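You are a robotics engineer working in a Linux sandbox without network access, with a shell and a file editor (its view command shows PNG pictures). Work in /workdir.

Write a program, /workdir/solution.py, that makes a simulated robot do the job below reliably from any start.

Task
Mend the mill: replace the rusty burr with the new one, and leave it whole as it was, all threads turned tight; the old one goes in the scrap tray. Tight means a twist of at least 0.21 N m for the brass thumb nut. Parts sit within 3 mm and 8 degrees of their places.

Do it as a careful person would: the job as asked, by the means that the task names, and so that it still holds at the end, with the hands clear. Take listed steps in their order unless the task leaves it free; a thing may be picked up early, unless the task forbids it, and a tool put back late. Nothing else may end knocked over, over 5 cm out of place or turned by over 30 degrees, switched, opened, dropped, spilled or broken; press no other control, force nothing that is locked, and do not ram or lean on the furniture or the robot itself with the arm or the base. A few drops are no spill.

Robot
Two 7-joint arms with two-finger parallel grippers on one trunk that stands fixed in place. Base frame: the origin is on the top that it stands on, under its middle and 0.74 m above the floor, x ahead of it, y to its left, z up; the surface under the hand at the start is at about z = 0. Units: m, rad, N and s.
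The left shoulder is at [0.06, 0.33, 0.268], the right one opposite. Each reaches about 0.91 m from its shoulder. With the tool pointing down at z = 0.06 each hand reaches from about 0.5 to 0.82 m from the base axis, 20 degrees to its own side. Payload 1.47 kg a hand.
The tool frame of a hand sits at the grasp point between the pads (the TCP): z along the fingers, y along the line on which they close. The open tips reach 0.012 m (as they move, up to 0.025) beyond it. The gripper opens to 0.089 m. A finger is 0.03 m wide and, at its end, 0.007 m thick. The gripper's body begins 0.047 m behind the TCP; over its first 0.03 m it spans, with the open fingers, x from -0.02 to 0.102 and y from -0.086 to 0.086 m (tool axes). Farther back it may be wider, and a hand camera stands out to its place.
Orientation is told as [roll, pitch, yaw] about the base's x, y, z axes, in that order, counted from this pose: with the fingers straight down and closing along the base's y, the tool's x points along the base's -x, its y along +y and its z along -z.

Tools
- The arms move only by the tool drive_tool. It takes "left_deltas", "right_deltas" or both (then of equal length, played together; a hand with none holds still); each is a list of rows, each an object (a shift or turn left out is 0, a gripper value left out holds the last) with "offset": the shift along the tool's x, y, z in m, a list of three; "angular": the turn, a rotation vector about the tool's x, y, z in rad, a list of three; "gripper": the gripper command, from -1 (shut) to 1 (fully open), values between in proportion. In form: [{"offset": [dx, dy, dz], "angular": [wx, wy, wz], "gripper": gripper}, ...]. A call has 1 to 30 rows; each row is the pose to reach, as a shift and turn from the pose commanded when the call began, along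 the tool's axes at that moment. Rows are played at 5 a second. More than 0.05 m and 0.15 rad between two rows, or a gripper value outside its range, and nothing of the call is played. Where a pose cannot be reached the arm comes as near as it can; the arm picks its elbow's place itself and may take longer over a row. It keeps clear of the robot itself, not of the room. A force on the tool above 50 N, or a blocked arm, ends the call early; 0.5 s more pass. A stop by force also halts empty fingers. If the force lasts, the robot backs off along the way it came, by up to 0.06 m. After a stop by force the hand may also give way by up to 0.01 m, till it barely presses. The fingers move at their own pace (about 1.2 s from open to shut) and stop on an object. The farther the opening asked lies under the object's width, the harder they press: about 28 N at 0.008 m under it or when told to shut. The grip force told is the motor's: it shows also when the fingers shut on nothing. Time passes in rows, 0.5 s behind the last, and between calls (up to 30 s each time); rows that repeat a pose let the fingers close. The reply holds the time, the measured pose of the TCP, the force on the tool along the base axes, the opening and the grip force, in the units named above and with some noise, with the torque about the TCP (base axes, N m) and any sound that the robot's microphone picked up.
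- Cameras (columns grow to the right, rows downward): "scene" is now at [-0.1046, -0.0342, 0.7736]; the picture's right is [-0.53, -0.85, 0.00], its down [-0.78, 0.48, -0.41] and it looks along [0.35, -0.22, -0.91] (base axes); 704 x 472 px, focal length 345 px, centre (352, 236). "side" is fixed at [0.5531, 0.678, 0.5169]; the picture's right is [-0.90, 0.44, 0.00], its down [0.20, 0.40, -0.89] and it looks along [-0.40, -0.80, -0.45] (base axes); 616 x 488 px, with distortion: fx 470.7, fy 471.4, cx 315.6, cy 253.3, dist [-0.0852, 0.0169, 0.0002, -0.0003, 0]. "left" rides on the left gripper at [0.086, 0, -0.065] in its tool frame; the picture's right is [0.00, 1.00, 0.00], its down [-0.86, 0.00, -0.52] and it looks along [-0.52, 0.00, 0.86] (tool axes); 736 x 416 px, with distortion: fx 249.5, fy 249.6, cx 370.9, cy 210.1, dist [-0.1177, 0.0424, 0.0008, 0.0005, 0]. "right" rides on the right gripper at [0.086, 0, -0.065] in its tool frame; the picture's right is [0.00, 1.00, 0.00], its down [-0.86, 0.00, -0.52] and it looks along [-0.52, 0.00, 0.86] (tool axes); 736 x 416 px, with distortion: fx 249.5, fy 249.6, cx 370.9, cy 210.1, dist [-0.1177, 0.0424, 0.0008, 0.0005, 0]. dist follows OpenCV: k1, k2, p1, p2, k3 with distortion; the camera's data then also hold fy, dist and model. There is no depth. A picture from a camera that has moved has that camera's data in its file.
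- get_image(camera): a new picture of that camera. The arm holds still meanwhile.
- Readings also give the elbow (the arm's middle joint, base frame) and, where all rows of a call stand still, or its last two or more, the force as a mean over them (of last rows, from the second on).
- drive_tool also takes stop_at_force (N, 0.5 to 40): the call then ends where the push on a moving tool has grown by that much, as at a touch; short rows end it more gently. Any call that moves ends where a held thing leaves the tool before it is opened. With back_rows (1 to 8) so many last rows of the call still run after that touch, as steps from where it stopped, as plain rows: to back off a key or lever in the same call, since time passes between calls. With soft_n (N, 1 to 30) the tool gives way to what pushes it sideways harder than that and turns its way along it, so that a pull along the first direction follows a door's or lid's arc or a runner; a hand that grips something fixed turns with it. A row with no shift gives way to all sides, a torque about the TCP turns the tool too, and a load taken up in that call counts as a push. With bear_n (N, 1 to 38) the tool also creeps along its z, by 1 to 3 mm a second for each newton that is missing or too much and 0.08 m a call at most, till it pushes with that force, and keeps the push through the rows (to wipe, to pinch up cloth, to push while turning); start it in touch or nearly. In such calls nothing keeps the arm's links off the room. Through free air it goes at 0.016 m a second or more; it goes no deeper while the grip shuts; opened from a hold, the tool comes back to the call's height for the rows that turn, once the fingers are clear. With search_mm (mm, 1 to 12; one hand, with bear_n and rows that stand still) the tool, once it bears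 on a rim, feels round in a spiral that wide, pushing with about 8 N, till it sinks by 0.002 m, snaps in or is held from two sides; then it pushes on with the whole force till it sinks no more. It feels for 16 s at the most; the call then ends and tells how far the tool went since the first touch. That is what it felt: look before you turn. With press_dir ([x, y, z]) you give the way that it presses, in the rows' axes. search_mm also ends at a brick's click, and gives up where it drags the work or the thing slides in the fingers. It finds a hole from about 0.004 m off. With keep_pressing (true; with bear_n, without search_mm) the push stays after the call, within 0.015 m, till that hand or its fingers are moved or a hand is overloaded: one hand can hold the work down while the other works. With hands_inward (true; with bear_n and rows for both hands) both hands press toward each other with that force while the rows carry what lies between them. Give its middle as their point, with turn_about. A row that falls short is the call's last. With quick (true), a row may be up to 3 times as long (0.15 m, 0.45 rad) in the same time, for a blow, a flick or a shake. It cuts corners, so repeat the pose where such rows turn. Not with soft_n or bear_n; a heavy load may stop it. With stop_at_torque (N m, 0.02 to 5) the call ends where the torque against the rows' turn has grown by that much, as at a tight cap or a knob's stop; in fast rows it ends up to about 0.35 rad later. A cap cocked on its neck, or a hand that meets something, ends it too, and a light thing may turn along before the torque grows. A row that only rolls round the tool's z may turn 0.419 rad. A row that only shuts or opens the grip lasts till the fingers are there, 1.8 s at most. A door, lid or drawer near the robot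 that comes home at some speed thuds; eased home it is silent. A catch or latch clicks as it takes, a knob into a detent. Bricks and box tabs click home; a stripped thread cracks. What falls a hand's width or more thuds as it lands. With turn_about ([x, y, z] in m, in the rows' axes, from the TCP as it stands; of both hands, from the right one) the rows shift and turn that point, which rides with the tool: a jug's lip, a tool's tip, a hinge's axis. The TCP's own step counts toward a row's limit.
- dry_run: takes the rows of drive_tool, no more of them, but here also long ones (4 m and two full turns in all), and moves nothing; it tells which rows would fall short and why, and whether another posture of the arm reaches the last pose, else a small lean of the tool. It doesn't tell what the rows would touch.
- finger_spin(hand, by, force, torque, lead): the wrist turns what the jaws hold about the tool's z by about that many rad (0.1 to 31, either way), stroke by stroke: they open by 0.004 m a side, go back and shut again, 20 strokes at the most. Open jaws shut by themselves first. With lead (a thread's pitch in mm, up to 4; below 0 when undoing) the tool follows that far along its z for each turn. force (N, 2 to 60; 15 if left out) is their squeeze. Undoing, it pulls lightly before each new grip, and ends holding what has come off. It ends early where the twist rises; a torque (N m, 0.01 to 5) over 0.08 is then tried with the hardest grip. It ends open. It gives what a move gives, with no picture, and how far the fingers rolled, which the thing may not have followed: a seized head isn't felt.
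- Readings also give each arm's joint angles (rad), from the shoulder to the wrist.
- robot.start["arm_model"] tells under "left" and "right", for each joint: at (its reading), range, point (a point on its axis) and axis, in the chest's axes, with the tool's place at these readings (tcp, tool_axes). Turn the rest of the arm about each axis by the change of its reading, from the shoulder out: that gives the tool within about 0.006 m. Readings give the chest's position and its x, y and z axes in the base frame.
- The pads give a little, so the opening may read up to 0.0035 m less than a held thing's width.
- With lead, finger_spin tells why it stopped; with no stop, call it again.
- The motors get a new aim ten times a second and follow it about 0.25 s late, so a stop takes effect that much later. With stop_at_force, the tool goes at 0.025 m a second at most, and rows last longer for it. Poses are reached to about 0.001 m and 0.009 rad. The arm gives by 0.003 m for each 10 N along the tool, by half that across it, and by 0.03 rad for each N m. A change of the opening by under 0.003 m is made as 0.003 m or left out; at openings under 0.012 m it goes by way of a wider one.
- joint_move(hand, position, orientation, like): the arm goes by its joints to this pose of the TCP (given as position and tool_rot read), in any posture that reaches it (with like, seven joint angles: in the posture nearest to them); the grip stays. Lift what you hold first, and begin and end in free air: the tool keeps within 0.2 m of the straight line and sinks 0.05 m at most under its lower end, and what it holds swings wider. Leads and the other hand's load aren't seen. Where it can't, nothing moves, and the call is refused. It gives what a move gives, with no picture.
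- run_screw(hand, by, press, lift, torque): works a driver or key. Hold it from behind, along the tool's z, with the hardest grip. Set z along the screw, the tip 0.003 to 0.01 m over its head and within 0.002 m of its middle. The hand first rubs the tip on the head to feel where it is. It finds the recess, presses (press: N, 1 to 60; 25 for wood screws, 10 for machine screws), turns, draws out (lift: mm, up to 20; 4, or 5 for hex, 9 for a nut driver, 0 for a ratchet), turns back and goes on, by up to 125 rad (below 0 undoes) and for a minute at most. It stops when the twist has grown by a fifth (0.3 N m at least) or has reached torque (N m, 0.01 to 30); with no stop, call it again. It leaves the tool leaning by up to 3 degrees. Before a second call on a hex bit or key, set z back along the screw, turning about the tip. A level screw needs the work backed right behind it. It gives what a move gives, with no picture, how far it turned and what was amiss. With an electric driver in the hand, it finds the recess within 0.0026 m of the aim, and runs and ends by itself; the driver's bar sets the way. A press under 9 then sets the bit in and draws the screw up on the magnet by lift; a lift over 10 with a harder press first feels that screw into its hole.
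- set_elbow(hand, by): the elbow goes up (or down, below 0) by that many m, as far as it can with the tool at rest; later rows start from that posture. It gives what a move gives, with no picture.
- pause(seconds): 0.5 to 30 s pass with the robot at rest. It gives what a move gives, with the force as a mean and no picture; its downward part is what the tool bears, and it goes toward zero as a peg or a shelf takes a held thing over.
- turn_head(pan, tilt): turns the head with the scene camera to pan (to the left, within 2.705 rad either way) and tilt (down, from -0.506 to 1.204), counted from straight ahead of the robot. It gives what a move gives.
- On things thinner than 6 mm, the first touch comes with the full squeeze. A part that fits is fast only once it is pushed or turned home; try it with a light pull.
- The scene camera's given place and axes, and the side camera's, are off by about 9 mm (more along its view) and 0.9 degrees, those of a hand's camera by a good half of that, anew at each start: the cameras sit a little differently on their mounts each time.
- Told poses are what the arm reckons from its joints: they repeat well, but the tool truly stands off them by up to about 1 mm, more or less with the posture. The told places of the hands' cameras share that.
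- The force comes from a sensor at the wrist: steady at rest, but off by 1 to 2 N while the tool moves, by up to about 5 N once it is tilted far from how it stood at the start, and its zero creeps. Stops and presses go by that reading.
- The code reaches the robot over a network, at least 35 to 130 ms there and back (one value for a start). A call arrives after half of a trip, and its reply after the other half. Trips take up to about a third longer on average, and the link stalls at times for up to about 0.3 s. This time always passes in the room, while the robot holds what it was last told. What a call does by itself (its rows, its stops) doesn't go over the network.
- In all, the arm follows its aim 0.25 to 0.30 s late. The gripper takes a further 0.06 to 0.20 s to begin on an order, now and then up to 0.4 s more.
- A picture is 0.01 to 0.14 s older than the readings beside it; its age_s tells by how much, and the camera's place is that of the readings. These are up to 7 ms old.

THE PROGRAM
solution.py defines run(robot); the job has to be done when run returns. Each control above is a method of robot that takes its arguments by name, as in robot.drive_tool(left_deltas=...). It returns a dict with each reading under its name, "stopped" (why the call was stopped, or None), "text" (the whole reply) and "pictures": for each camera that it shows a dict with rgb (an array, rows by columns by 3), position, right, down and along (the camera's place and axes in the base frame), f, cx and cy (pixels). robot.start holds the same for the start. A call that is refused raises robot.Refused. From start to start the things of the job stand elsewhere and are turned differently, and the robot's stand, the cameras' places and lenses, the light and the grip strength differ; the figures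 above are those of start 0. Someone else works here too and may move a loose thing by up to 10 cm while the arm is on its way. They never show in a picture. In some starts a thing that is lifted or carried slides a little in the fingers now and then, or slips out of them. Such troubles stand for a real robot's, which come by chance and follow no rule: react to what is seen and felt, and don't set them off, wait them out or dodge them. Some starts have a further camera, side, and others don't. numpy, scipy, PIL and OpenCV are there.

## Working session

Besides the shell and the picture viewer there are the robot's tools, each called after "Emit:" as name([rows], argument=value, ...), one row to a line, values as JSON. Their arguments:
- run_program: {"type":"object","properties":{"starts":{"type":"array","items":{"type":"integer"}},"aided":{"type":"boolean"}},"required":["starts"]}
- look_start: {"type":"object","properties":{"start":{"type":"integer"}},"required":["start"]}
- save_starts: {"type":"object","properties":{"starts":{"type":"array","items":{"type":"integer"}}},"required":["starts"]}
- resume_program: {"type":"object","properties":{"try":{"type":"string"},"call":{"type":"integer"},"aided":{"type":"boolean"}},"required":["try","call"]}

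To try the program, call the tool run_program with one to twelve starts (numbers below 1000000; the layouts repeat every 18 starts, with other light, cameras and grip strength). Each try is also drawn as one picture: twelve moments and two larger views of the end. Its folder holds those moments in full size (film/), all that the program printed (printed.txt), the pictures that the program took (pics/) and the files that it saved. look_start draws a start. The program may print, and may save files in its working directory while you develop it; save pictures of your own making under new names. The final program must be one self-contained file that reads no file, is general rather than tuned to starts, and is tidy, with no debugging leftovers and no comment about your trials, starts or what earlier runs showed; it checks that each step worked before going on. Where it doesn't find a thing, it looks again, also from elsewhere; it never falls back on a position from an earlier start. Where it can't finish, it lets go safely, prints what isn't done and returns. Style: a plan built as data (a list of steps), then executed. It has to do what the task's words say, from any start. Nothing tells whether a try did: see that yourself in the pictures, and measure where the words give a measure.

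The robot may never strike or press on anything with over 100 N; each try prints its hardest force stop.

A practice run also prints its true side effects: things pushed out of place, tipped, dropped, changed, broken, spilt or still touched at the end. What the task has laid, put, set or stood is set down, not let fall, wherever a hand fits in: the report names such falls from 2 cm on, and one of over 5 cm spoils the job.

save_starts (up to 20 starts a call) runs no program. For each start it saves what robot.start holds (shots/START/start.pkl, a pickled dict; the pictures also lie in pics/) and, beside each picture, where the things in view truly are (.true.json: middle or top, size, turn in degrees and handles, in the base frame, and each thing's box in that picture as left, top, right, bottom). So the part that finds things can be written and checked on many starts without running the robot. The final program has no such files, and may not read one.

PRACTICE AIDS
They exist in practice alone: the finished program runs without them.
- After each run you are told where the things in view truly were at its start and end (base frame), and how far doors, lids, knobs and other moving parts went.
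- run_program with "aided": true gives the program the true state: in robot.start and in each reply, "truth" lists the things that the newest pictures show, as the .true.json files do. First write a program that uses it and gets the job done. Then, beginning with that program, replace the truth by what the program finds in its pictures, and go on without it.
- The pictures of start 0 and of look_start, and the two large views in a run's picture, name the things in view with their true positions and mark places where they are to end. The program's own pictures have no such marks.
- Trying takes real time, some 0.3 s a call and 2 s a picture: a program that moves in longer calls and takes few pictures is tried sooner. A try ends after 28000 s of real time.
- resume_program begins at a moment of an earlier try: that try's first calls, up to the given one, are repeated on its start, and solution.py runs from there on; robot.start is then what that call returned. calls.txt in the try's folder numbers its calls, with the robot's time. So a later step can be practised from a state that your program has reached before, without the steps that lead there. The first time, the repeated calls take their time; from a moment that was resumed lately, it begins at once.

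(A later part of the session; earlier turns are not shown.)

```bash
cd /workdir; sed -n '/== start_nut/,/offer_nut/p' runs/045_start321/log.txt | grep -v " pic " | cut -c1-150 | head -48
```

```text
[355] == start_nut
[358]   #20 set_jaws/1 p(611.5,-96.2,123.8) tw1.60 ln(-0.01,0.00) F(0.2,0.2,0.4) Tz-0.03 w44.8 q3=-0.2 
[363]   #21 go/25 p(662.1,-37.1,111.1) tw-0.45 ln(-0.44,-0.90) F(0.4,0.3,-0.3) Tz-0.06 w44.8 q3=-0.7 
[363]     track thumb nut (747,-29,19) y54 t108 err(-1.1,1.3,1.7,0.0,5.1) credit 0.61 0.1s
[368]   #23 touch/19 p(741.5,-36.7,69.5) tw-0.37 ln(-0.37,-0.93) F(0.2,-0.1,-0.3) Tz-0.04 w44.8 q3=-0.6 S 19: the force on the tool changed by as much
[368] !! setback: the fingers did not get hold of the thumb nut
[369]   #24 set_jaws/1 p(741.5,-36.7,69.4) tw-0.37 ln(-0.37,-0.93) F(0.5,0.0,-0.1) Tz-0.03 w62.7 q3=-0.6 
[374]   #26 views_from/20 p(609.3,-89.9,239.6) tw-1.60 ln(0.00,-0.01) F(0.8,0.5,0.1) Tz-0.02 w62.7 q3=-0.4 
[377]   #29 views_from/13 p(576.2,-89.6,238.5) tw-0.02 ln(0.01,-0.00) F(0.1,-0.3,-0.4) Tz-0.01 w62.7 q3=-0.3 
[381]   #32 views_from/13 p(609.7,-90.3,239.4) tw1.60 ln(0.01,-0.00) F(0.4,-0.2,0.2) Tz-0.01 w62.7 q3=-0.2 
[381]     recognise thumb nut (748,-30,18) y35 t105 err(-0.5,0.5,0.6,0.0,2.2) credit 0.62 1.6s
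[386]   #35 views_from/4 p(611.2,-96.6,125.1) tw1.61 ln(0.01,-0.00) F(0.6,0.0,0.4) Tz-0.02 w62.7 q3=-0.2 
[389]   #38 views_from/13 p(577.0,-96.7,125.0) tw-0.02 ln(0.00,-0.00) F(0.3,0.4,0.3) Tz-0.01 w62.7 q3=-0.4 
[393]   #41 views_from/13 p(610.1,-96.7,124.7) tw-1.60 ln(0.00,0.00) F(-0.1,-0.2,0.3) Tz-0.01 w62.7 q3=-0.6 
[393]     recognise thumb nut (748,-30,19) y48 t110 err(-0.9,0.8,0.8,0.0,6.9) credit 0.61 1.8s
[396]   #44 set_jaws/1 p(609.7,-97.0,124.6) tw-1.60 ln(0.00,0.00) F(0.2,-0.2,0.0) Tz-0.02 w46.0 q3=-0.6 
[400]   #45 go/19 p(661.6,-37.3,111.5) tw-0.45 ln(-0.44,-0.90) F(0.2,0.1,-0.3) Tz-0.04 w46.0 q3=-1.3 
[400]     track thumb nut (748,-29,20) y46 t110 err(-0.7,1.0,1.7,0.0,6.9) credit 0.65 0.1s
[405]   #47 touch/19 p(741.6,-36.9,68.6) tw-0.43 ln(-0.41,-0.91) F(-1.3,-0.4,-0.2) Tz-0.02 w45.6 q3=-1.0 S 19: the force on the tool changed by as muc
[405] !! setback: the fingers did not get hold of the thumb nut
[406]   #48 set_jaws/1 p(741.6,-36.8,68.5) tw-0.43 ln(-0.41,-0.91) F(0.2,0.1,-0.6) Tz-0.03 w63.5 q3=-1.0 
[411]   #50 views_from/19 p(608.9,-90.5,240.7) tw-1.61 ln(0.00,-0.00) F(0.2,-0.1,0.2) Tz-0.02 w63.5 q3=-0.5 
[415]   #53 views_from/13 p(576.6,-90.4,240.1) tw-0.02 ln(0.00,-0.00) F(-0.3,-0.2,0.4) Tz-0.01 w63.5 q3=-0.4 
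[418]   #56 views_from/13 p(609.7,-91.1,240.0) tw1.60 ln(-0.00,0.00) F(-0.2,-0.2,0.5) Tz-0.02 w63.5 q3=-0.3 
[418]     recognise thumb nut (749,-30,16) y32 t101 err(0.3,-0.1,-0.6,0.0,-1.9) credit 0.59 2.0s
[424]   #59 views_from/4 p(611.5,-98.4,124.4) tw1.60 ln(0.00,0.00) F(0.2,-0.3,0.1) Tz-0.01 w63.5 q3=-0.3 
[427]   #62 views_from/13 p(577.7,-97.9,124.6) tw-0.03 ln(0.00,0.00) F(0.2,-0.3,0.4) Tz-0.01 w63.5 q3=-0.5 
[431]   #65 views_from/13 p(610.4,-98.1,124.1) tw-1.60 ln(-0.00,-0.00) F(0.3,-0.6,0.3) Tz-0.01 w63.5 q3=-0.7 
[431]     recognise thumb nut (748,-29,18) y49 t110 err(-0.3,1.0,0.2,0.0,7.1) credit 0.57 2.5s
[435]   #68 set_jaws/1 p(610.5,-97.9,124.6) tw-1.60 ln(-0.00,-0.00) F(0.3,-0.5,0.3) Tz-0.01 w47.5 q3=-0.7 
[439]   #69 go/17 p(656.9,-22.0,111.5) tw-0.68 ln(-0.63,-0.78) F(0.3,0.1,0.1) Tz-0.04 w47.5 q3=-1.1 
[439]     track thumb nut (748,-29,20) y49 t110 err(-1.0,1.2,1.7,0.0,7.1) credit 0.62 0.1s
[444]   #71 touch/19 p(737.1,-34.2,69.0) tw-0.62 ln(-0.58,-0.82) F(-0.9,-0.1,0.2) Tz-0.03 w47.5 q3=-1.0 S 19: the force on the tool changed by as much
[444] !! setback: the fingers did not get hold of the thumb nut
[445]   #72 set_jaws/1 p(737.6,-35.1,68.7) tw-0.62 ln(-0.57,-0.82) F(0.0,-0.1,-0.2) Tz-0.01 w65.7 q3=-1.0 
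[449]   #74 views_from/18 p(609.3,-88.6,240.0) tw-1.61 ln(-0.00,0.01) F(0.5,-0.2,0.2) Tz-0.02 w65.7 q3=-0.9 
[452]   #77 views_from/13 p(577.1,-88.8,240.5) tw-0.03 ln(-0.01,0.01) F(0.4,-0.5,0.1) Tz0.0 w65.7 q3=-0.8 
[456]   #80 views_from/13 p(609.5,-89.3,239.8) tw1.60 ln(-0.01,0.00) F(-0.3,-0.4,-0.1) Tz-0.02 w65.7 q3=-0.6 
[456]     recognise thumb nut (749,-29,16) y32 t101 err(-0.2,0.3,-0.3,0.0,-1.6) credit 0.60 1.2s
[460]   #83 views_from/4 p(611.5,-97.0,124.5) tw1.59 ln(-0.00,0.00) F(0.3,-0.3,0.0) Tz-0.02 w65.7 q3=-0.6 
[464]   #86 views_from/13 p(576.6,-97.2,124.5) tw-0.03 ln(-0.00,0.00) F(0.4,-0.1,-0.5) Tz-0.02 w65.7 q3=-0.9 
[467]   #89 views_from/13 p(610.4,-96.2,124.0) tw-1.61 ln(-0.00,0.00) F(0.4,0.3,-0.1) Tz-0.01 w65.7 q3=-1.1 
[467]     recognise thumb nut (747,-29,19) y47 t108 err(-1.4,1.1,1.0,0.0,4.6) credit 0.61 2.6s
[471]   #92 set_jaws/1 p(610.2,-97.0,124.5) tw-1.61 ln(-0.00,0.00) F(-0.1,-0.4,0.4) Tz-0.01 w43.7 q3=-1.1 
[476]   #93 go/20 p(657.1,-54.0,111.7) tw-0.23 ln(-0.23,-0.97) F(0.3,-0.2,-0.2) Tz0.01 w43.7 q3=-0.4 
[476]     track thumb nut (747,-30,19) y47 t108 err(-1.3,0.5,1.7,0.0,4.6) credit 0.65 0.1s
[481]   #95 touch/19 p(737.3,-42.1,69.0) tw-0.20 ln(-0.21,-0.98) F(0.0,0.1,0.0) Tz-0.02 w43.7 q3=-0.4 S 19: the force on the tool changed by as much a
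[481] !! setback: the fingers did not get hold of the thumb nut
```

```bash
cd /workdir; tail -14 runs/045_start321/log.txt | grep -v " pic " | cut -c1-220
```

```text
[573]   #154 views_from/13 p(610.0,-90.4,238.9) tw1.60 ln(0.00,0.00) F(0.6,0.1,0.1) Tz-0.02 w61.6 q3=-0.9 
[573]     recognise thumb nut (749,-29,17) y40 t106 err(0.3,1.3,-0.1,0.0,2.9) credit 0.58 1.2s
[577]   #157 views_from/4 p(612.1,-97.1,124.0) tw1.60 ln(0.00,-0.00) F(0.3,-0.4,-0.1) Tz-0.02 w61.6 q3=-0.8 
[580]   #160 views_from/13 p(577.1,-97.2,123.7) tw-0.02 ln(-0.00,0.00) F(0.6,0.2,0.0) Tz-0.02 w61.6 q3=-1.1 
[584]   #163 views_from/13 p(611.0,-97.2,123.9) tw-1.60 ln(-0.00,0.00) F(0.8,0.0,-0.3) Tz-0.04 w61.6 q3=-1.3 
[584]     recognise thumb nut (748,-30,18) y42 t109 err(-0.6,0.9,0.4,0.0,6.4) credit 0.57 2.3s
[588]   #166 set_jaws/1 p(610.5,-97.0,123.5) tw-1.60 ln(-0.00,0.00) F(0.4,0.1,0.0) Tz-0.03 w43.7 q3=-1.3 
[592]   #167 go/21 p(653.4,-57.2,111.8) tw-0.27 ln(-0.25,-1.11) F(0.6,0.6,-0.6) Tz-0.1 w43.7 q3=-1.4 S 21: the arm was blocked (forearm on something outside); th
[592] !! stopping: the right arm has run into something
```

View /workdir/runs/045_start321/film.png

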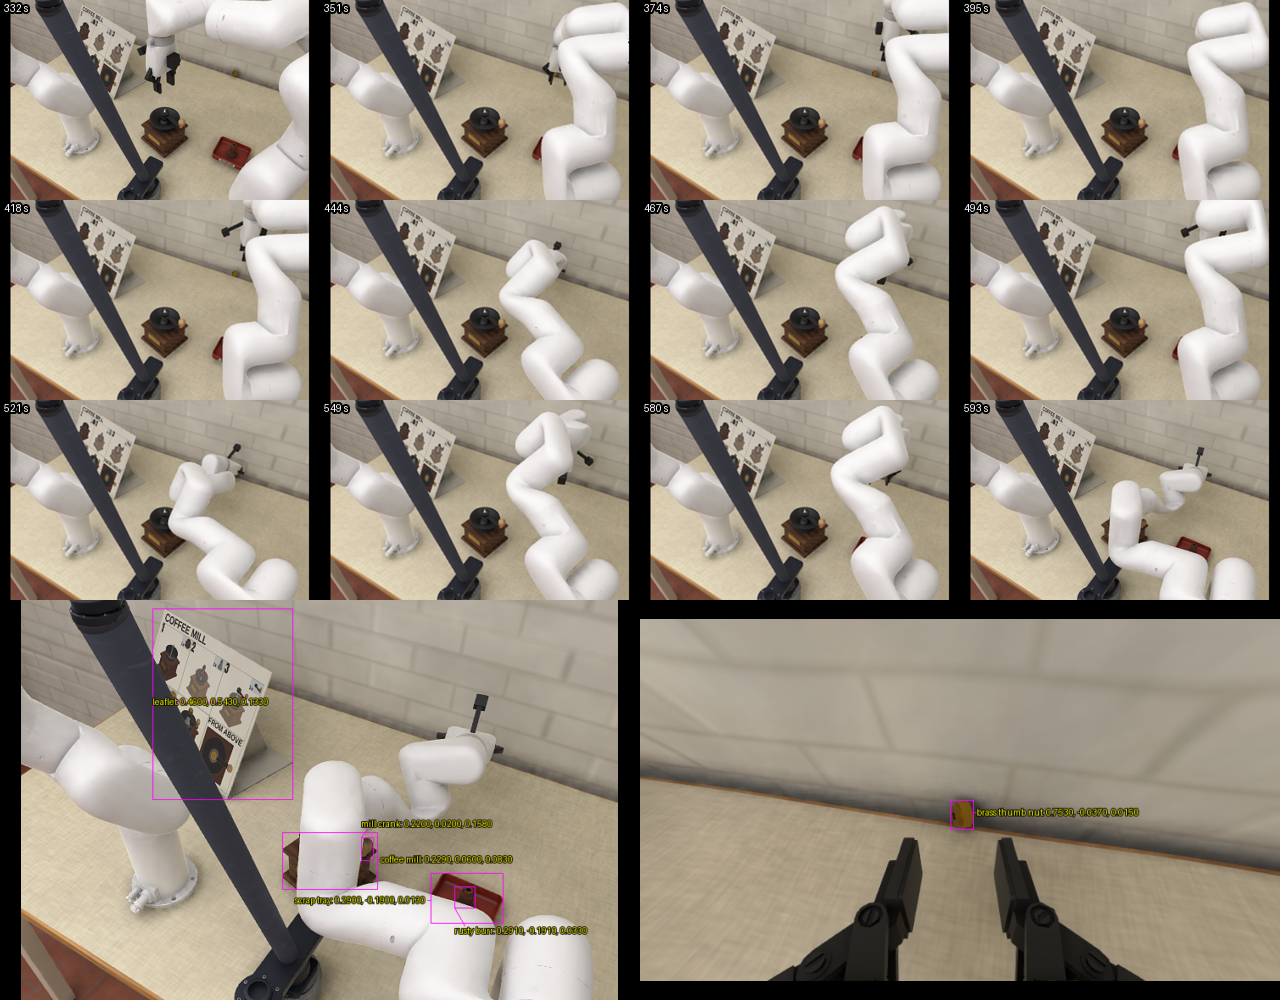

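```bash
cd /workdir && ls && wc -l src/*.py && cat src/a_geom.py src/b_things.py
```

```text
dev
pics
runs
shots
solution.py
src
start0
v
  244 src/a_geom.py
   96 src/b_things.py
  362 src/c_view.py
  162 src/d_arm.py
  246 src/e_scene.py
  557 src/f_job.py
 1667 total
"""Mends the coffee mill: thumb nut and crank off, rusty burr into the scrap tray, new burr in, all back on and tight.

The right arm does the work. It finds and measures the things with its hand camera, by fitting their known shapes to
the pictures. PLAN, at the end of the file, lists the steps; each checks its result and is taken up again if it fails.
"""
import itertools
import math
from dataclasses import dataclass
from functools import cached_property, lru_cache

import cv2
import numpy as np
from scipy import ndimage, optimize
from scipy.spatial.transform import Rotation

# ------------------------------------------------------------------ poses

UP = np.array([0.0, 0.0, 1.0])
FINGERS_DOWN = np.diag([-1.0, 1.0, -1.0])


def wrap(angle, period=2 * math.pi):
    return (angle + period / 2) % period - period / 2


def unit(v):
    return v / (np.linalg.norm(v, axis=-1, keepdims=True) + 1e-12)


def turn(vector):
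    return Rotation.from_rotvec(vector).as_matrix()


def rotvec(matrix):
    return Rotation.from_matrix(matrix).as_rotvec()


def between(a, b):
    """The least turn that takes direction a to direction b."""
    return unit(np.cross(a, b)) * math.acos(np.clip(a @ b, -1, 1))


def bearing(v):
    return math.atan2(v[1], v[0])


def level(angle):
    return np.array([math.cos(angle), math.sin(angle), 0.0])


def gap(a, b):
    """Distance of two points in plan."""
    return math.hypot(a[0] - b[0], a[1] - b[1])


def grid(*axes):
    return np.stack(np.meshgrid(*axes, indexing="ij"), -1).reshape(-1, len(axes))


def ramp(x, zero, one):
    return np.clip((x - zero) / (one - zero), 0, 1)


def cheapest(entries, count=None):
    return sorted(entries, key=lambda entry: entry[0])[:count]


class Pose:
    """Place p and axes R of one frame in another."""

    def __init__(self, p=(0, 0, 0), R=None):
        self.p = np.array(p, float)
        self.R = np.eye(3) if R is None else R

    def __matmul__(self, other):
        return Pose(self.to_world(other.p), self.R @ other.R)

    def inverse(self):
        return Pose(-self.R.T @ self.p, self.R.T)

    def to_world(self, points):
        return np.asarray(points) @ self.R.T + self.p

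    def to_local(self, points):
        return (np.asarray(points) - self.p) @ self.R

    def shifted(self, by):
        return Pose(self.p + by, self.R)

    def raised(self, by):
        return Pose(self.p + by * UP, self.R)

    def at_height(self, z):
        return self.raised(z - self.p[2])

    def advanced(self, by):
        return Pose(self.p + by * self.R[:, 2], self.R)

    def turned(self, vector, about=None):
        about, R = self.p if about is None else about, turn(vector)
        return Pose(about + R @ (self.p - about), R @ self.R)

    @property
    def yaw(self):
        return bearing(self.R[:, 0])

    @property
    def tilt(self):
        return math.acos(np.clip(self.R[2, 2], -1, 1))


def apart(a, b):
    """The distance and the angle between two poses."""
    return np.linalg.norm(a.p - b.p), np.linalg.norm(rotvec(a.R.T @ b.R))


def standing(x, y, z=0.0, yaw=0.0):
    return Pose((x, y, z), turn(yaw * UP))


# ------------------------------------------------------------------ shapes

class Solid:
    """A convex body between two level polygons that are alike but for their size."""

    def __init__(self, colour, low, high, smooth=False, crisp=False):
        self.colour, self.smooth, self.crisp = colour, smooth, crisp
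        self.corners = np.vstack([low, high])
        sides = unit(np.cross(np.roll(low, -1, 0) - low, high - low))
        self.normals = np.vstack([sides, -UP, UP])
        self.offsets = (self.normals * np.vstack([low, low[0], high[0]])).sum(1)

    def distance(self, points):
        return (points @ self.normals.T - self.offsets).max(-1)

    def crossing(self, points, ways, grown):
        """From where to where each ray runs inside the body."""
        speed = ways @ self.normals.T
        at = (self.offsets + grown - points @ self.normals.T) / np.where(abs(speed) < 1e-9, 1e-9, speed)
        return np.where(speed < 0, at, -1).max(1), np.where(speed >= 0, at, 1).min(1)

    def edges(self, eye):
        """Both ends of each outline or crisp edge, as seen from eye."""
        n = len(self.corners) // 2
        k, following = np.arange(n), np.roll(np.arange(n), -1)
        faces = self.normals @ eye > self.offsets
        first, second = np.concatenate([k, k + n, k]), np.concatenate([following, following + n, k + n])
        sides = faces[:n]
        shows = np.concatenate([sides != faces[n], (sides != faces[n + 1]) | self.crisp,
                                (sides != np.roll(sides, 1)) | (self.crisp and not self.smooth)])
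        return self.corners[np.array([first[shows], second[shows]])]

    def filling(self, step):
        """Points spread through the body."""
        low, high = self.corners.min(0), self.corners.max(0)
        counts = np.maximum(1, np.round((high - low) / step))
        points = grid(*(a + (np.arange(n) + 0.5) / n * (b - a) for a, b, n in zip(low, high, counts)))
        return points[self.distance(points) < -0.001]


def ring(radius, z, count, x=0.0, phase=0.0):
    return np.array([radius * level(2 * math.pi * (k + phase) / count) + (x, 0, z) for k in range(count)])


def cone(colour, z0, z1, r0, r1=None, x=0.0, crisp=False):
    r1 = r1 or r0
    count = 48 if r1 > 0.03 else 24 if max(r0, r1) > 0.008 else 12
    mean = 1 + (math.pi / count) ** 2 / 2
    return Solid(colour, ring(r0 * mean, z0, count, x), ring(r1 * mean, z1, count, x), True, crisp)


def hexagon(colour, z0, z1, flats):
    return Solid(colour, *(ring(flats / math.sqrt(3), z, 6, phase=0.5) for z in (z0, z1)), crisp=True)


def box(colour, x0, x1, y0, y1, z0, z1):
    return Solid(colour, *(np.array([(x0, y0, z), (x1, y0, z), (x1, y1, z), (x0, y1, z)]) for z in (z0, z1)))


def slab(colour, z0, z1, half_x, half_y):
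    return box(colour, -half_x, half_x, -half_y, half_y, z0, z1)


def basin(colour, z0, z1, half_x, half_y, flare=0.0015, radius=0.01):
    """A slab with round corners that narrows toward its foot."""
    corner = ring(radius, 0, 12, phase=0.5)
    return Solid(colour, *(corner + np.sign(corner) * (half_x - inset, half_y - inset, 0) + z * UP
                           for z, inset in ((z0, radius + flare), (z1, radius))), smooth=True)


def lattice(solid, step):
    """Points all through a box, its corners included."""
    return grid(*(np.linspace(a, b, 2 + int((b - a) / step)) for a, b in zip(solid.corners[0], solid.corners[6])))


class Shape:
    """Convex solids, less one hollow."""

    def __init__(self, solids, hollow=None):
        self.solids, self.hollow = solids, hollow
        self.corners = np.vstack([s.corners for s in solids + [hollow] if s])
        self.middle = (self.corners.min(0) + self.corners.max(0)) / 2
        self.radius = np.linalg.norm(self.corners - self.middle, axis=1).max()
        grain = min(self.radius / 4, 0.0045 if self.radius < 0.07 else 0.02)
        self.filling = {}
        for solid in solids:
            self.filling.setdefault(solid.colour, []).extend(solid.filling(grain))

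    def distance(self, points):
        d = np.min([s.distance(points) for s in self.solids], axis=0)
        return np.maximum(d, -self.hollow.distance(points)) if self.hollow else d

    def hides(self, points, eye):
        """Whether the shape lies between each point and eye."""
        ways, skin = unit(eye - points), 0.00015
        free = self.hollow.crossing(points, ways, skin) if self.hollow else (1, -1)
        hidden = np.zeros(len(points), bool)
        for solid in self.solids:
            enter, leave = solid.crossing(points, ways, -skin)
            enter = np.maximum(enter, 0)
            hidden |= (leave > enter) & ((enter < free[0]) | (leave > free[1]))
        return hidden

    def contour(self, eye, step):
        """Points and directions of the edges that show from eye."""
        first, second = np.concatenate([s.edges(eye) for s in self.solids + [self.hollow] if s], axis=1)
        lengths = np.linalg.norm(second - first, axis=1)
        totals = np.cumsum(lengths)
        run = np.arange(step / 2, totals[-1], step)
        k = np.searchsorted(totals, run)
        tangents = unit(second - first)[k]
        points = second[k] - (totals[k] - run)[:, None] * tangents
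        keep = (abs(self.distance(points)) < 0.0002) & ~self.hides(points, eye)
        return points[keep], tangents[keep]


def clearance(points, bodies):
    """The least distance of the points from the table and from each (shape, pose), as far as that is small."""
    least = points[:, 2].min()
    for shape, pose in bodies:
        local = pose.to_local(points)
        near = local[np.linalg.norm(local - shape.middle, axis=1) < shape.radius + 0.04]
        least = min(least, shape.distance(near).min()) if len(near) else least
    return least


# ------------------------------------------------------------------ the things of the job

@dataclass(eq=False)
class Grip:
    middle: tuple
    width: float
    bite: float             # how far the fingertips reach past its middle
    across: tuple = None    # the line on which the fingers must close, if it matters
    cost: float = 0.0       # above 0 for a grip that is only a makeshift
    slack: float = 0.004    # how much narrower it may turn out to be


@dataclass(eq=False)
class Thing:
    name: str
    shape: Shape
    mark: tuple             # colour, middle and radius of the patch by which it is spotted
    period: float           # the turn after which it looks the same; 0 if it always does
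    grips: tuple = ()
    lying: float = 0.0      # its tilt when it lies on its side

    @property
    def pivot(self):
        return self.grips[0].middle if self.grips else self.shape.middle

    def body(self, pose):
        return [(self.shape, pose)]


def burr(name, colour, mark):
    shape = Shape([cone(colour, 0.0007, 0.027, 0.0211, 0.0115), cone(colour, 0.027, 0.0463, 0.0115, crisp=True),
                   hexagon(colour, 0.0463, 0.0572, 0.0151)], cone(None, 0, 0.0573, 0.0041, crisp=True))
    grips = Grip((0, 0, 0.040), 0.023, 0.009), Grip((0, 0, 0.029), 0.0565, 0.006, (0, 0, 1), 0.5)
    return Thing(name, shape, (mark, (0, 0, 0.02), 0.015), math.pi / 3, grips, 1.77)


NEW_BURR = burr("new burr", "grey", "steel")
OLD_BURR = burr("rusty burr", "rust", "rust")
NUT = Thing("thumb nut",
            Shape([cone("brass", 0, 0.005, 0.009), cone("brass", 0.005, 0.016, 0.015),
                   cone("brass", 0.016, 0.017, 0.015, 0.014, crisp=True)],
                  cone(None, -0.0001, 0.0171, 0.004, crisp=True)),
            ("brass", (0, 0, 0.01), 0.012), 0,
            (Grip((0, 0, 0.011), 0.030, 0.009), Grip((0, 0, 0.0085), 0.017, 0.011, (0, 0, 1), 0.5)), math.pi / 2)
KNOB = 0.0798
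CRANK = Thing("crank",
              Shape([cone("black", 0, 0.014, 0.0158, crisp=True),
                     box("black", 0.012, 0.085, -0.0069, 0.0069, 0.0015, 0.0045),
                     cone("wood", 0.0045, 0.0244, 0.0052, 0.0118, KNOB), cone("wood", 0.0244, 0.0356, 0.0118, x=KNOB),
                     cone("wood", 0.0356, 0.0406, 0.0118, 0.0073, KNOB)], hexagon(None, -0.0001, 0.0141, 0.0156)),
              ("wood", (KNOB, 0, 0.028), 0.011), 2 * math.pi,
              (Grip((0, 0, 0.007), 0.033, 0.005, (0, 1, 0)), Grip((KNOB, 0, 0.028), 0.023, 0.011, (1, 0, 0)),
               Grip((KNOB, 0, 0.028), 0.023, 0.011, (0, 1, 0), 1.5), Grip((0, 0, 0.007), 0.014, 0.011, (0, 0, 1), 0.5)),
              math.pi / 2)
MILL_TOP, SPINDLE_TOP = 0.0847, 0.165
MILL = Thing("mill",
             Shape([slab("dark", 0.0017, 0.0108, 0.0652, 0.0652), slab("dark", 0.0108, 0.0815, 0.052, 0.052),
                    slab("dark", 0.0815, MILL_TOP, 0.0625, 0.0625), cone("dark", MILL_TOP, 0.122, 0.025, 0.0548),
                    cone("dark", 0.122, 0.1242, 0.0548)], cone(None, 0.1, 0.1243, 0.023, 0.0497, crisp=True)),
             ("dark", (0, 0, 0.065), 0.06), math.pi / 2)
SPINDLE = Shape([cone("dark", 0.094, SPINDLE_TOP, 0.004)])
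TRAY = Thing("scrap tray",
             Shape([basin("red", 0, 0.0248, 0.059, 0.049)], basin(None, 0.004, 0.0249, 0.0583, 0.0483)),
             ("red", (0, 0, 0.012), 0.075), math.pi)
TRAY_FLOOR = 0.004
TRAY_RIM = np.vstack([grid(np.linspace(-0.055, 0.055, 23), (-0.048, 0.048), [0.025]),
                      grid((-0.058, 0.058), np.linspace(-0.045, 0.045, 19), [0.025])])
SEAT = {OLD_BURR: 0.094, NEW_BURR: 0.094, CRANK: 0.140, NUT: 0.154}    # heights of the parts' feet on the mill
PITCH = 0.00125
UPRIGHT = 0.15          # a thing tilted less than this stands
OVERTURNED = 2.3        # and one tilted more than this is upside down


def tip_reach(opening):
    return float(np.interp(opening, (0, 0.02, 0.04, 0.06, 0.089), (0.0244, 0.0254, 0.0242, 0.0212, 0.0124)))


def finger_boxes(opening):
    """The fingers and their links in the tool frame."""
    tip, inner = tip_reach(opening), opening / 2
    pieces = ((0, 0.007, 0, 0.018), (0, 0.010, 0.018, 0.042), (0, 0.018, 0.040, 0.055), (-0.01, 0.042, 0.055, 0.085))
    return [box(None, -0.016, 0.016, *sorted((side * (inner + a), side * (inner + b))), tip - far, tip - near)
            for a, b, near, far in pieces for side in (-1, 1)]


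PALM = box(None, -0.02, 0.104, -0.045, 0.045, -0.11, -0.047)
WRIST = np.vstack([lattice(solid, 0.02) for solid in (PALM, box(None, -0.047, 0.047, -0.065, 0.065, -0.15, -0.077),
                                                      box(None, -0.055, 0.055, -0.055, 0.055, -0.29, -0.15))])


@lru_cache
def finger_points(opening):
    boxes = finger_boxes(opening)
    return np.vstack([lattice(solid, 0.006 if k < 4 else 0.012) for k, solid in enumerate(boxes)])
```

```bash
cd /workdir && cat src/d_arm.py src/e_scene.py
```

```text
# ------------------------------------------------------------------ moving an arm

SHOULDERS = {"left": np.array([0.06, 0.33, 0.0]), "right": np.array([0.06, -0.33, 0.0])}
SHOULDER = SHOULDERS["right"]
WIDE_OPEN = 0.089


class Setback(Exception):
    """Something did not go as planned; the step can be taken up again."""


class Collision(Exception):
    """An arm has run into something; the step must not be tried again."""


def to_polar(tool, shoulder=SHOULDER):
    """Radius, azimuth, height, twist and lean of a tool; at twist 0 its camera is on the far side."""
    azimuth, lean = bearing(tool.p - shoulder), between(-UP, tool.R[:, 2])
    twist = wrap(bearing(turn(-lean) @ tool.R[:, 0]) - azimuth)
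    return np.array([gap(tool.p, shoulder), azimuth, tool.p[2], twist, *(turn(-azimuth * UP) @ lean)[:2]])


def from_polar(radius, azimuth, z, twist, lean_x=0.0, lean_y=0.0, shoulder=SHOULDER):
    R = turn(azimuth * UP) @ turn([lean_x, lean_y, 0]) @ turn((twist + math.pi) * UP) @ FINGERS_DOWN
    return Pose(shoulder + radius * level(azimuth) + z * UP, R)


def plumb(x, y, z, twist):
    return from_polar(gap((x, y), SHOULDER), bearing(np.array([x, y]) - SHOULDER[:2]), z, twist)


def straight(start, goal, step=0.045, angle_step=0.14):
    distance, angle = apart(start, goal)
    count, by = max(1, math.ceil(distance / step), math.ceil(angle / angle_step)), rotvec(start.R.T @ goal.R)
    return [Pose(start.p + (goal.p - start.p) * k / count, start.R @ turn(by * k / count)) for k in range(1, count + 1)]


def through(stops, **steps):
    legs = [leg for leg in itertools.pairwise(stops) if max(apart(*leg)) > 1e-4]
    return [pose for leg in legs for pose in straight(*leg, **steps)] or stops[-1:]


class Arm:
    """One arm: where its tool is, where it was last told to be, and the ways of moving it."""

    def __init__(self, robot, hand):
        self.robot, self.hand, self.shoulder = robot, hand, SHOULDERS[hand]
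        self.hold = None        # the width of what it carries, as long as that has not slipped
        self.note(robot.start)
        self.aim = self.tool

    def note(self, reply):
        R = Rotation.from_euler("xyz", reply[self.hand + "_tool_rot"]).as_matrix() @ FINGERS_DOWN
        self.tool = Pose(reply[self.hand + "_position"], R)
        self.opening = reply[self.hand + "_width"]
        self.torque = reply[self.hand + "_torque"][2]
        self.stop = reply.get("stopped") or ""
        wrist = reply[self.hand + "_joint angles"][6] * (1 if self.hand == "left" else -1)
        self.twist = wrist + wrap(to_polar(self.tool, self.shoulder)[3] - wrist)

    def rows(self, poses):
        """The poses as rows, with turns that run on past half a turn."""
        rows, before = [], np.zeros(3)
        for step in (self.aim.inverse() @ pose for pose in poses):
            by = rotvec(step.R)
            before = min(by, by - 2 * math.pi * unit(by), key=lambda option: np.linalg.norm(option - before))
            rows.append({"offset": step.p.tolist(), "angular": before.tolist()})
        return rows

    def drive(self, rows, **options):
        """Plays rows; tells whether they ended short of the last one."""
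        step = Pose(rows[-1].get("offset", (0, 0, 0)), turn(rows[-1].get("angular", (0, 0, 0))))
        reply = self.robot.drive_tool(**{self.hand + "_deltas": rows}, **options)
        self.note(reply)
        self.aim = self.aim @ step
        distance, angle = apart(self.tool, self.aim)
        short = bool(self.stop) or distance > 0.005 + 0.015 * np.linalg.norm(step.p) or angle > 0.06
        if short or "bear_n" in options:
            self.aim = self.tool
        elif distance > 0.002 and not options:
            self.aim = Pose(self.tool.p, self.aim.R)
        if "passed its limit" in self.stop or "was blocked" in self.stop:
            raise Collision(f"the {self.hand} arm has run into something")
        if self.hold and (abs(self.opening - self.hold) > 0.004 or "left the tool" in self.stop):
            self.hold = None
            raise Setback("the part slipped in the fingers")
        return short

    def follow(self, poses, **options):
        """Goes through the poses, in calls of at most 30 rows and under half a turn; tells whether it was stopped."""
        while poses:
            count = 1
            while count < min(30, len(poses)) and apart(self.aim, poses[count])[1] < 2.9:
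                count += 1
            if self.drive(self.rows(poses[:count]), **options):
                return True
            poses = poses[count:]
        return False

    def glide(self, poses):
        if self.follow(poses):
            raise Setback(f"the {self.hand} hand did not get where it should")

    def line(self, goal):
        self.glide(straight(self.aim, goal))

    def settle(self, goal):
        """Goes to a pose close by, and makes up for what the arm then lacks."""
        self.line(goal)
        if gap(self.tool.p, goal.p) > 0.0008:
            self.line(self.aim.shifted(goal.p - self.tool.p))

    def touch(self, goal, force, step=0.003):
        """Moves gently toward the goal; tells whether it met something."""
        return self.follow(straight(self.aim, goal, step), stop_at_force=force)

    def arc(self, goal, height=0.0):
        """Poses round the shoulder from above the hand to above the goal, at least this high; drawn in if far out."""
        start, end = to_polar(self.aim, self.shoulder), to_polar(goal, self.shoulder)
        start[3] = self.twist + wrap(start[3] - self.twist)
        start[2], end[2] = max(start[2], height), max(end[2], height)
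        by, radius = end - start, max(start[0], end[0])
        inset = np.clip(radius - 0.5, 0, 0.15 * min(1, abs(by[1]) + abs(by[3])))
        length = math.hypot(abs(by[0]) + math.pi * inset, by[2], by[1] * radius)
        lean = max(math.hypot(*start[4:]), math.hypot(*end[4:]))
        angle = abs(by[1] + by[3]) + math.hypot(*by[4:]) + abs(by[1]) * lean
        shares = np.linspace(0, 1, 1 + max(1, math.ceil(length / 0.04), math.ceil(angle / 0.13)))
        path = start + np.outer(shares, by)
        path[:, 0] -= inset * np.sin(math.pi * shares)
        return [from_polar(*place, self.shoulder) for place in path]

    def swing(self, goal, height):
        self.glide(through([self.aim, *self.arc(goal, height), goal]))

    def reaches(self, poses):
        poses = poses[::-1][::math.ceil(len(poses) / 30)][::-1]
        return "every row is in reach" in self.robot.dry_run(**{self.hand + "_deltas": self.rows(poses)})["text"]

    def straighten(self, goal):
        """Goes by the joints to a plumb pose, with the elbow up and in line."""
        _, azimuth, _, twist, *_ = to_polar(goal, self.shoulder)
        side = 1 if self.hand == "left" else -1
        orientation = Rotation.from_matrix(goal.R @ FINGERS_DOWN).as_euler("xyz").tolist()
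        self.note(self.robot.joint_move(hand=self.hand, position=goal.p.tolist(), orientation=orientation,
                                        like=[-side * azimuth, -0.4, 0, 2.2, 0, 1.4, side * twist]))
        self.aim = goal if apart(self.tool, goal)[0] < 0.003 else self.tool

    def set_jaws(self, opening):
        self.hold, rows = None, [{"gripper": min(1.0, opening / WIDE_OPEN * 2 - 1)}]
        if self.drive(rows):
            self.drive(rows)

    def roll(self, by, step=0.4, rise=0.0, **options):
        """Turns the tool about itself, anticlockwise as seen from behind; tells whether it was stopped."""
        count = max(1, math.ceil(abs(by) / step))
        for done in range(0, count, 30):
            shares = np.arange(1, min(30, count - done) + 1) / count
            if self.drive([{"offset": [0, 0, -rise * k], "angular": [0, 0, -by * k]} for k in shares], **options):
                return True
        return False


# ------------------------------------------------------------------ what is where, and where the hand fits

CLEAR_OF_ALL = 0.29     # nothing on the table is taller
CLEAR_OF_PARTS = 0.065  # no loose part is taller
JAW_PLAY = 0.018        # how much wider than a part the jaws open
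WALL = 0.69             # the wall behind the table is no nearer; farther ahead the hand goes only slowly, by feel


def approach(grasp):
    """The poses on the way to a grasp; backwards, they are the way from it."""
    return [grasp.raised(0.04).advanced(-0.08), grasp.raised(0.04), grasp]


def strain(tool):
    """How awkward a tool pose is for the arm."""
    twist, wrist = abs(to_polar(tool)[3]), gap(tool.advanced(-0.25).p, SHOULDER)
    return 0.05 * twist + 2 * max(0, twist - 2.6) + 25 * max(0, 0.21 - wrist, wrist - 0.68)


class Scene:
    """The poses of the things as last seen, the one that the hand holds, and those that are missing."""

    def __init__(self):
        self.where = {}
        self.lost = {}          # where each missing thing was last known to be
        self.held = None        # the thing in the hand,
        self.in_hand = None     # and its pose in the tool frame
        self.missed = []        # tool poses at which a grasp failed
        self.table = Table()

    def bodies(self, *but):
        bodies = [(thing.shape, pose) for thing, pose in self.where.items() if thing not in but]
        return bodies + ([(SPINDLE, self.where[MILL])] if MILL in self.where and MILL not in but else [])

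    def record(self, thing, pose):
        """Notes where a thing is; a part is taken to rest on what it is close to, and to stand if it nearly does."""
        self.where[thing] = pose
        self.lost.pop(thing, None)
        if not thing.grips:
            return
        seated = abs(pose.p[2] - SEAT[thing]) < 0.003
        if self.corners(thing)[:, 2].min() < 0.012:
            self.where[thing] = pose = standing(*pose.p, pose.yaw) if pose.tilt < 2 * UPRIGHT else pose
            self.where[thing] = pose.raised(TRAY_FLOOR * self.in_tray(thing) - self.corners(thing)[:, 2].min())
        elif self.on_spindle(thing) and (seated or thing is not CRANK):
            self.where[thing] = standing(*self.where[MILL].p[:2], SEAT[thing] if seated else pose.p[2], pose.yaw)

    def corners(self, thing):
        return self.where[thing].to_world(thing.shape.corners)

    def forget(self, thing):
        self.lost[thing] = self.where.pop(thing).p

    def move_mill(self, pose):
        """Takes a new pose of the mill, and of the parts that sit on it."""
        old = self.where[MILL]
        pose = pose.turned((wrap(pose.yaw - old.yaw, MILL.period) + old.yaw - pose.yaw) * UP)
        for thing in [thing for thing in self.where if thing is MILL or self.on_mill(thing)]:
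            self.where[thing] = pose @ old.inverse() @ self.where[thing]

    def on_mill(self, thing):
        return self.where[thing].to_world(thing.shape.middle)[2] > MILL_TOP

    def on_spindle(self, thing):
        pose = self.where[thing]
        return gap(pose.p, self.where[MILL].p) < 0.006 and pose.tilt < 2 * UPRIGHT

    def is_seated(self, part):
        return self.on_spindle(part) and abs(self.where[part].p[2] - SEAT[part]) < 0.001

    def in_tray(self, thing):
        middle = self.where[thing].to_world(thing.shape.middle)
        return TRAY in self.where and bool((abs(self.where[TRAY].to_local(middle)) < (0.05, 0.04, 0.04)).all())

    def on_table(self, thing):
        """Whether a thing rests on the bare table, out of the way."""
        corners = self.corners(thing)
        return corners[:, 2].min() < 0.003 and clearance(corners + 0.02 * UP, self.bodies(thing)) > 0.008

    def is_hidden(self, thing, eye):
        """Whether other things cover most of a thing as seen from eye."""
        corners = self.corners(thing)
        covers = [shape.hides(pose.to_local(corners), pose.to_local(eye)) for shape, pose in self.bodies(thing)]
        return np.any(covers, axis=0).mean() > 0.7

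    def way_out(self, thing):
        """The shift that lifts a thing free: off the spindle, or out of the hopper and away from what is in it."""
        pose = self.where[thing]
        if not self.on_mill(thing):
            return 0.03 * UP
        aside = (pose.p - self.where[MILL].p) * (1, 1, 0)
        rise = max(0.02, SPINDLE_TOP + 0.01 - pose.p[2])
        return rise * UP + (0.02 * unit(aside) if np.linalg.norm(aside) > 0.015 else 0)

    def hand(self, tool, opening):
        """Points of the hand and of what it holds."""
        load = [self.in_hand.to_world(self.held.shape.corners)] if self.held else []
        return tool.to_world(np.vstack([finger_points(round(opening, 3)), WRIST] + load))

    def overreach(self, tools, opening):
        """How far the hand gets past where the wall may be, at the worst of these tool poses."""
        return max(0, *(self.hand(tool, opening)[:, 0].max() - WALL for tool in tools))

    def drawn_back(self, tool, opening):
        return tool.shifted(-self.overreach([tool], opening) * level(0))

    def cleared(self, tool, opening, floor=CLEAR_OF_PARTS):
        """The tool pose, short of the wall and raised till the hand is above the floor and well clear of everything."""
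        tool = self.drawn_back(tool, opening)
        points = self.hand(tool, opening)
        rise = max(0, (np.where(self.table.room(points) < 0.005, CLEAR_OF_ALL, floor) - points[:, 2]).max())
        while clearance(points + rise * UP, self.bodies()) < 0.025:
            rise += 0.01
        return tool.raised(rise)

    def crowding(self, tool, opening, others):
        """What it costs that the hand comes close to things, known or not, at a pose and on the way to it."""
        way, fingers = approach(tool), finger_points(opening)
        points = np.vstack([pose.to_world(WRIST) for pose in way]
                           + [pose.to_world(fingers) for pose in (way[1].advanced(-0.03), way[1], tool.raised(0.025))])
        space = clearance(points, others)
        room = np.where((points[:, 2] < CLEAR_OF_ALL) & (points[:, 0] < WALL), self.table.room(points), 0.1).min()
        return 15 * max(0, 0.02 - space) + 300 * max(0, 0.003 - space) + 10 * max(0, 0.03 - room) + 40 * max(0, -room)

    @staticmethod
    def closings(grip, pose):
        """The lines on which the fingers can close on a grip."""
        R = turn(pose.yaw * UP) if pose.tilt < UPRIGHT else pose.R
        if grip.across:
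            lines = [side * R @ grip.across for side in (1, -1)]
        else:
            first = unit(np.cross(UP, R[:, 2])) if abs(R[2, 2]) < 0.999 else R[:, 0]
            lines = [turn(angle * R[:, 2]) @ first for angle in np.arange(24) * math.pi / 12]
        return [line for line in lines if abs(line[2]) < 0.4]

    def grasps(self, thing, later=None):
        """Tool poses and grips by which to take a thing, best first: plumb if it stands, else leaning to right it.

        later(tool), if given, tells what a grasp of the standing thing will cost where the thing is to go.
        """
        pose, others, found, ranked = self.where[thing], self.bodies(thing), [], []
        near = [body for body in self.bodies() if gap(body[1].p, pose.p) < 0.2]
        for grip in thing.grips:
            for line, lean in itertools.product(self.closings(grip, pose), np.arange(-6, 7) * 0.15):
                z = turn(lean * line) @ unit(line * line[2] - UP)
                tool = Pose(pose.to_world(grip.middle), np.column_stack([np.cross(line, z), line, z]))
                tool = tool.advanced(grip.bite - tip_reach(grip.width))
                fits = PALM.distance(tool.to_local(self.corners(thing))).min() > 0.004
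                if fits and not self.overreach(approach(tool), grip.width + JAW_PLAY):
                    cost = grip.cost + strain(tool) + self.grasp_cost(thing, grip, tool, lean, later)
                    found.append((cost, tool, grip))
        for cost, tool, grip in cheapest(found, 120):
            if ranked and cost > cheapest(ranked, 12)[-1][0] and len(ranked) >= 12:
                break
            more, tool = self.eased(tool, grip, near)
            ranked.append((cost + more + self.hazard(tool, grip, others), tool, grip))
        if pose.p[0] > WALL - 0.1:
            ranked += [(grip.cost + self.hazard(tool, grip, others), tool, grip) for tool, grip in self.scoops(thing)]
        return [entry[1:] for entry in cheapest(ranked)]

    def scoops(self, thing):
        """Grasps of a thing that may lie against the wall: leaning far, and with no part of the hand beyond it."""
        corners = self.corners(thing)
        middle = (corners.min(0) + corners.max(0)) / 2
        for way, lean in itertools.product((0, -0.2, 0.2), (1.0, 1.15)):
            tool = Pose(middle, turn(way * UP) @ turn((0, -lean, 0)) @ turn(math.pi * UP) @ FINGERS_DOWN)
            width = round(min(np.ptp(corners @ tool.R[:, 1]), WIDE_OPEN - JAW_PLAY), 3)
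            points = self.hand(tool, width + JAW_PLAY)
            tool = tool.shifted((corners[:, 0].max() + 0.003 - points[:, 0].max()) * level(way))
            grip = Grip(self.where[thing].to_local(middle), width, 0, cost=1 + lean + abs(way), slack=width - 0.008)
            yield tool.raised(0.002 - points[:, 2].min()), grip

    def hazard(self, tool, grip, others):
        """What it costs that a grasp is cramped, or like one that has failed."""
        like = sum(ramp(apart(tool, miss)[1], 0.8, 0) for miss in self.missed if gap(tool.p, miss.p) < 0.03)
        return 0.6 * like + self.crowding(tool, grip.width + JAW_PLAY, others)

    def grasp_cost(self, thing, grip, tool, lean, later):
        """What a grasp leaves to be done before the thing can be carried upright to its goal."""
        pose, second = self.where[thing], grip is not thing.grips[0]
        if pose.tilt < UPRIGHT:
            return 0.7 * second + (later(tool) if later else 0) + (0.8 + abs(lean) if lean else 0)
        axis = tool.R.T @ pose.R[:, 2]
        slant, cost = math.acos(np.clip(-axis[2], -1, 1)), abs(tool.R[2, 1]) + 0.3 * lean ** 2
        if pose.tilt > OVERTURNED and thing is CRANK:
            return cost + 3 * second + math.pi - slant
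        slant -= thing.lying * (pose.tilt > OVERTURNED)
        most = 0.55 if axis[0] < -0.01 else 1.1     # the tool cannot lean far with its camera underneath
        return cost + 0.7 * (second != (pose.tilt > 1)) + 0.3 * slant + 4 * max(0, slant - most)

    def eased(self, tool, grip, bodies):
        """Draws a grasp back, or to the pads' edge, as far as the fingers need; returns the cost and the pose."""
        fingers, options = np.vstack([finger_points(grip.width + more) for more in (0.002, JAW_PLAY)]), []
        jaws = slab(None, -0.03, tip_reach(grip.width), 0.016, (grip.width + JAW_PLAY) / 2 + 0.007)
        rim = self.where[TRAY].to_world(TRAY_RIM)
        for side, back in sorted(grid((0, -0.006, 0.006, -0.011, 0.011), np.arange(0, grip.bite, 0.002)).tolist(),
                                 key=lambda shift: abs(shift[0]) + shift[1]):
            pose = tool @ Pose((side, 0, -back))
            points = pose.to_world(fingers)
            pinch = -jaws.distance(pose.to_local(rim)).min()
            lack = max(0, 0.0004 - clearance(points, bodies), 0.0015 - points[:, 2].min(), 3 * pinch)
            options.append((50 * (abs(side) + back) + 300 * lack, pose))
            if not lack:
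                break
        return cheapest(options)[0]

    def free_spots(self, near):
        """A few places on the table with much room round them, within easy reach; right below, if that will do."""
        places = table_places(0.012, 0.02)
        places = places[abs(np.linalg.norm(places - SHOULDER, axis=1) - 0.41) < 0.12]
        inland, distance = self.table.room(places), np.linalg.norm(places - near, axis=1)
        room = np.min([inland] + [shape.distance(pose.to_local(places)) for shape, pose in self.bodies()], axis=0)
        score = np.minimum(room, 0.13) + 0.3 * np.minimum(inland, 0.25) - 0.1 * distance
        score += (room > 0.07) * (np.linalg.norm((places - near)[:, :2], axis=1) < 0.015)
        spots = []
        for _ in range(4):
            spots.append(places[score.argmax()] * (1, 1, 0))
            score[np.linalg.norm(places - spots[-1], axis=1) < 0.08] = -1
        return spots

    def placings(self, spots, opening, wound):
        """Tool poses that set the held thing down on a spot, best first: upright, and the wrist wound as it is."""
        thing, others, found = self.held, self.bodies(), []
        righting = between(self.in_hand.R[:, 2], -UP)
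        slant, wide = np.linalg.norm(righting), round(opening + JAW_PLAY, 3)
        rests = [(0, 0), (0.18, 0.3), (0.36, 0.6), (max(0, slant - 1.15), 3), (slant, 3.5)]
        if thing is not CRANK or abs(self.in_hand.R[1, 0]) > 0.8:
            rests += [(thing.lying + more, 2 + 2 * abs(more)) for more in (0, -0.15, 0.15)]
        for (rest, cost), (rank, spot), twist in itertools.product(rests, enumerate(spots), np.arange(-7, 8) * 0.37):
            if not -UPRIGHT * max(1, rest) < slant - rest < 1.2:
                continue
            tool = plumb(*spot, twist) @ Pose(R=turn(unit(righting) * (slant - rest)))
            part = tool @ self.in_hand
            tool = tool.shifted((spot - part.to_world(thing.shape.middle)) * (1, 1, 0))
            tool = tool.raised(spot[2] - part.to_world(thing.shape.corners)[:, 2].min())
            fall = max(0, spot[2] - self.hand(tool, opening)[:, 2].min())
            outward = level(bearing(spot - SHOULDER))
            cost += 0.1 * rank + 40 * fall + 5 * (fall > 0.014) + 0.3 * (slant - rest) ** 2 + strain(tool)
            cost += 0.4 * max(0, tool.R[:, 2] @ outward) - 0.3 * part.R[:, 2] @ outward
            winding = abs(twist) - 1.5 if thing is CRANK else (twist - wound) * (slant < UPRIGHT)
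            found.append((cost + 0.1 * abs(winding), tool.raised(fall)))
        ranked = [(cost + self.crowding(tool, wide, others), tool) for cost, tool in cheapest(found, 150)
                  if not self.overreach(approach(tool), wide)]
        return [tool for _, tool in cheapest(ranked)]
```

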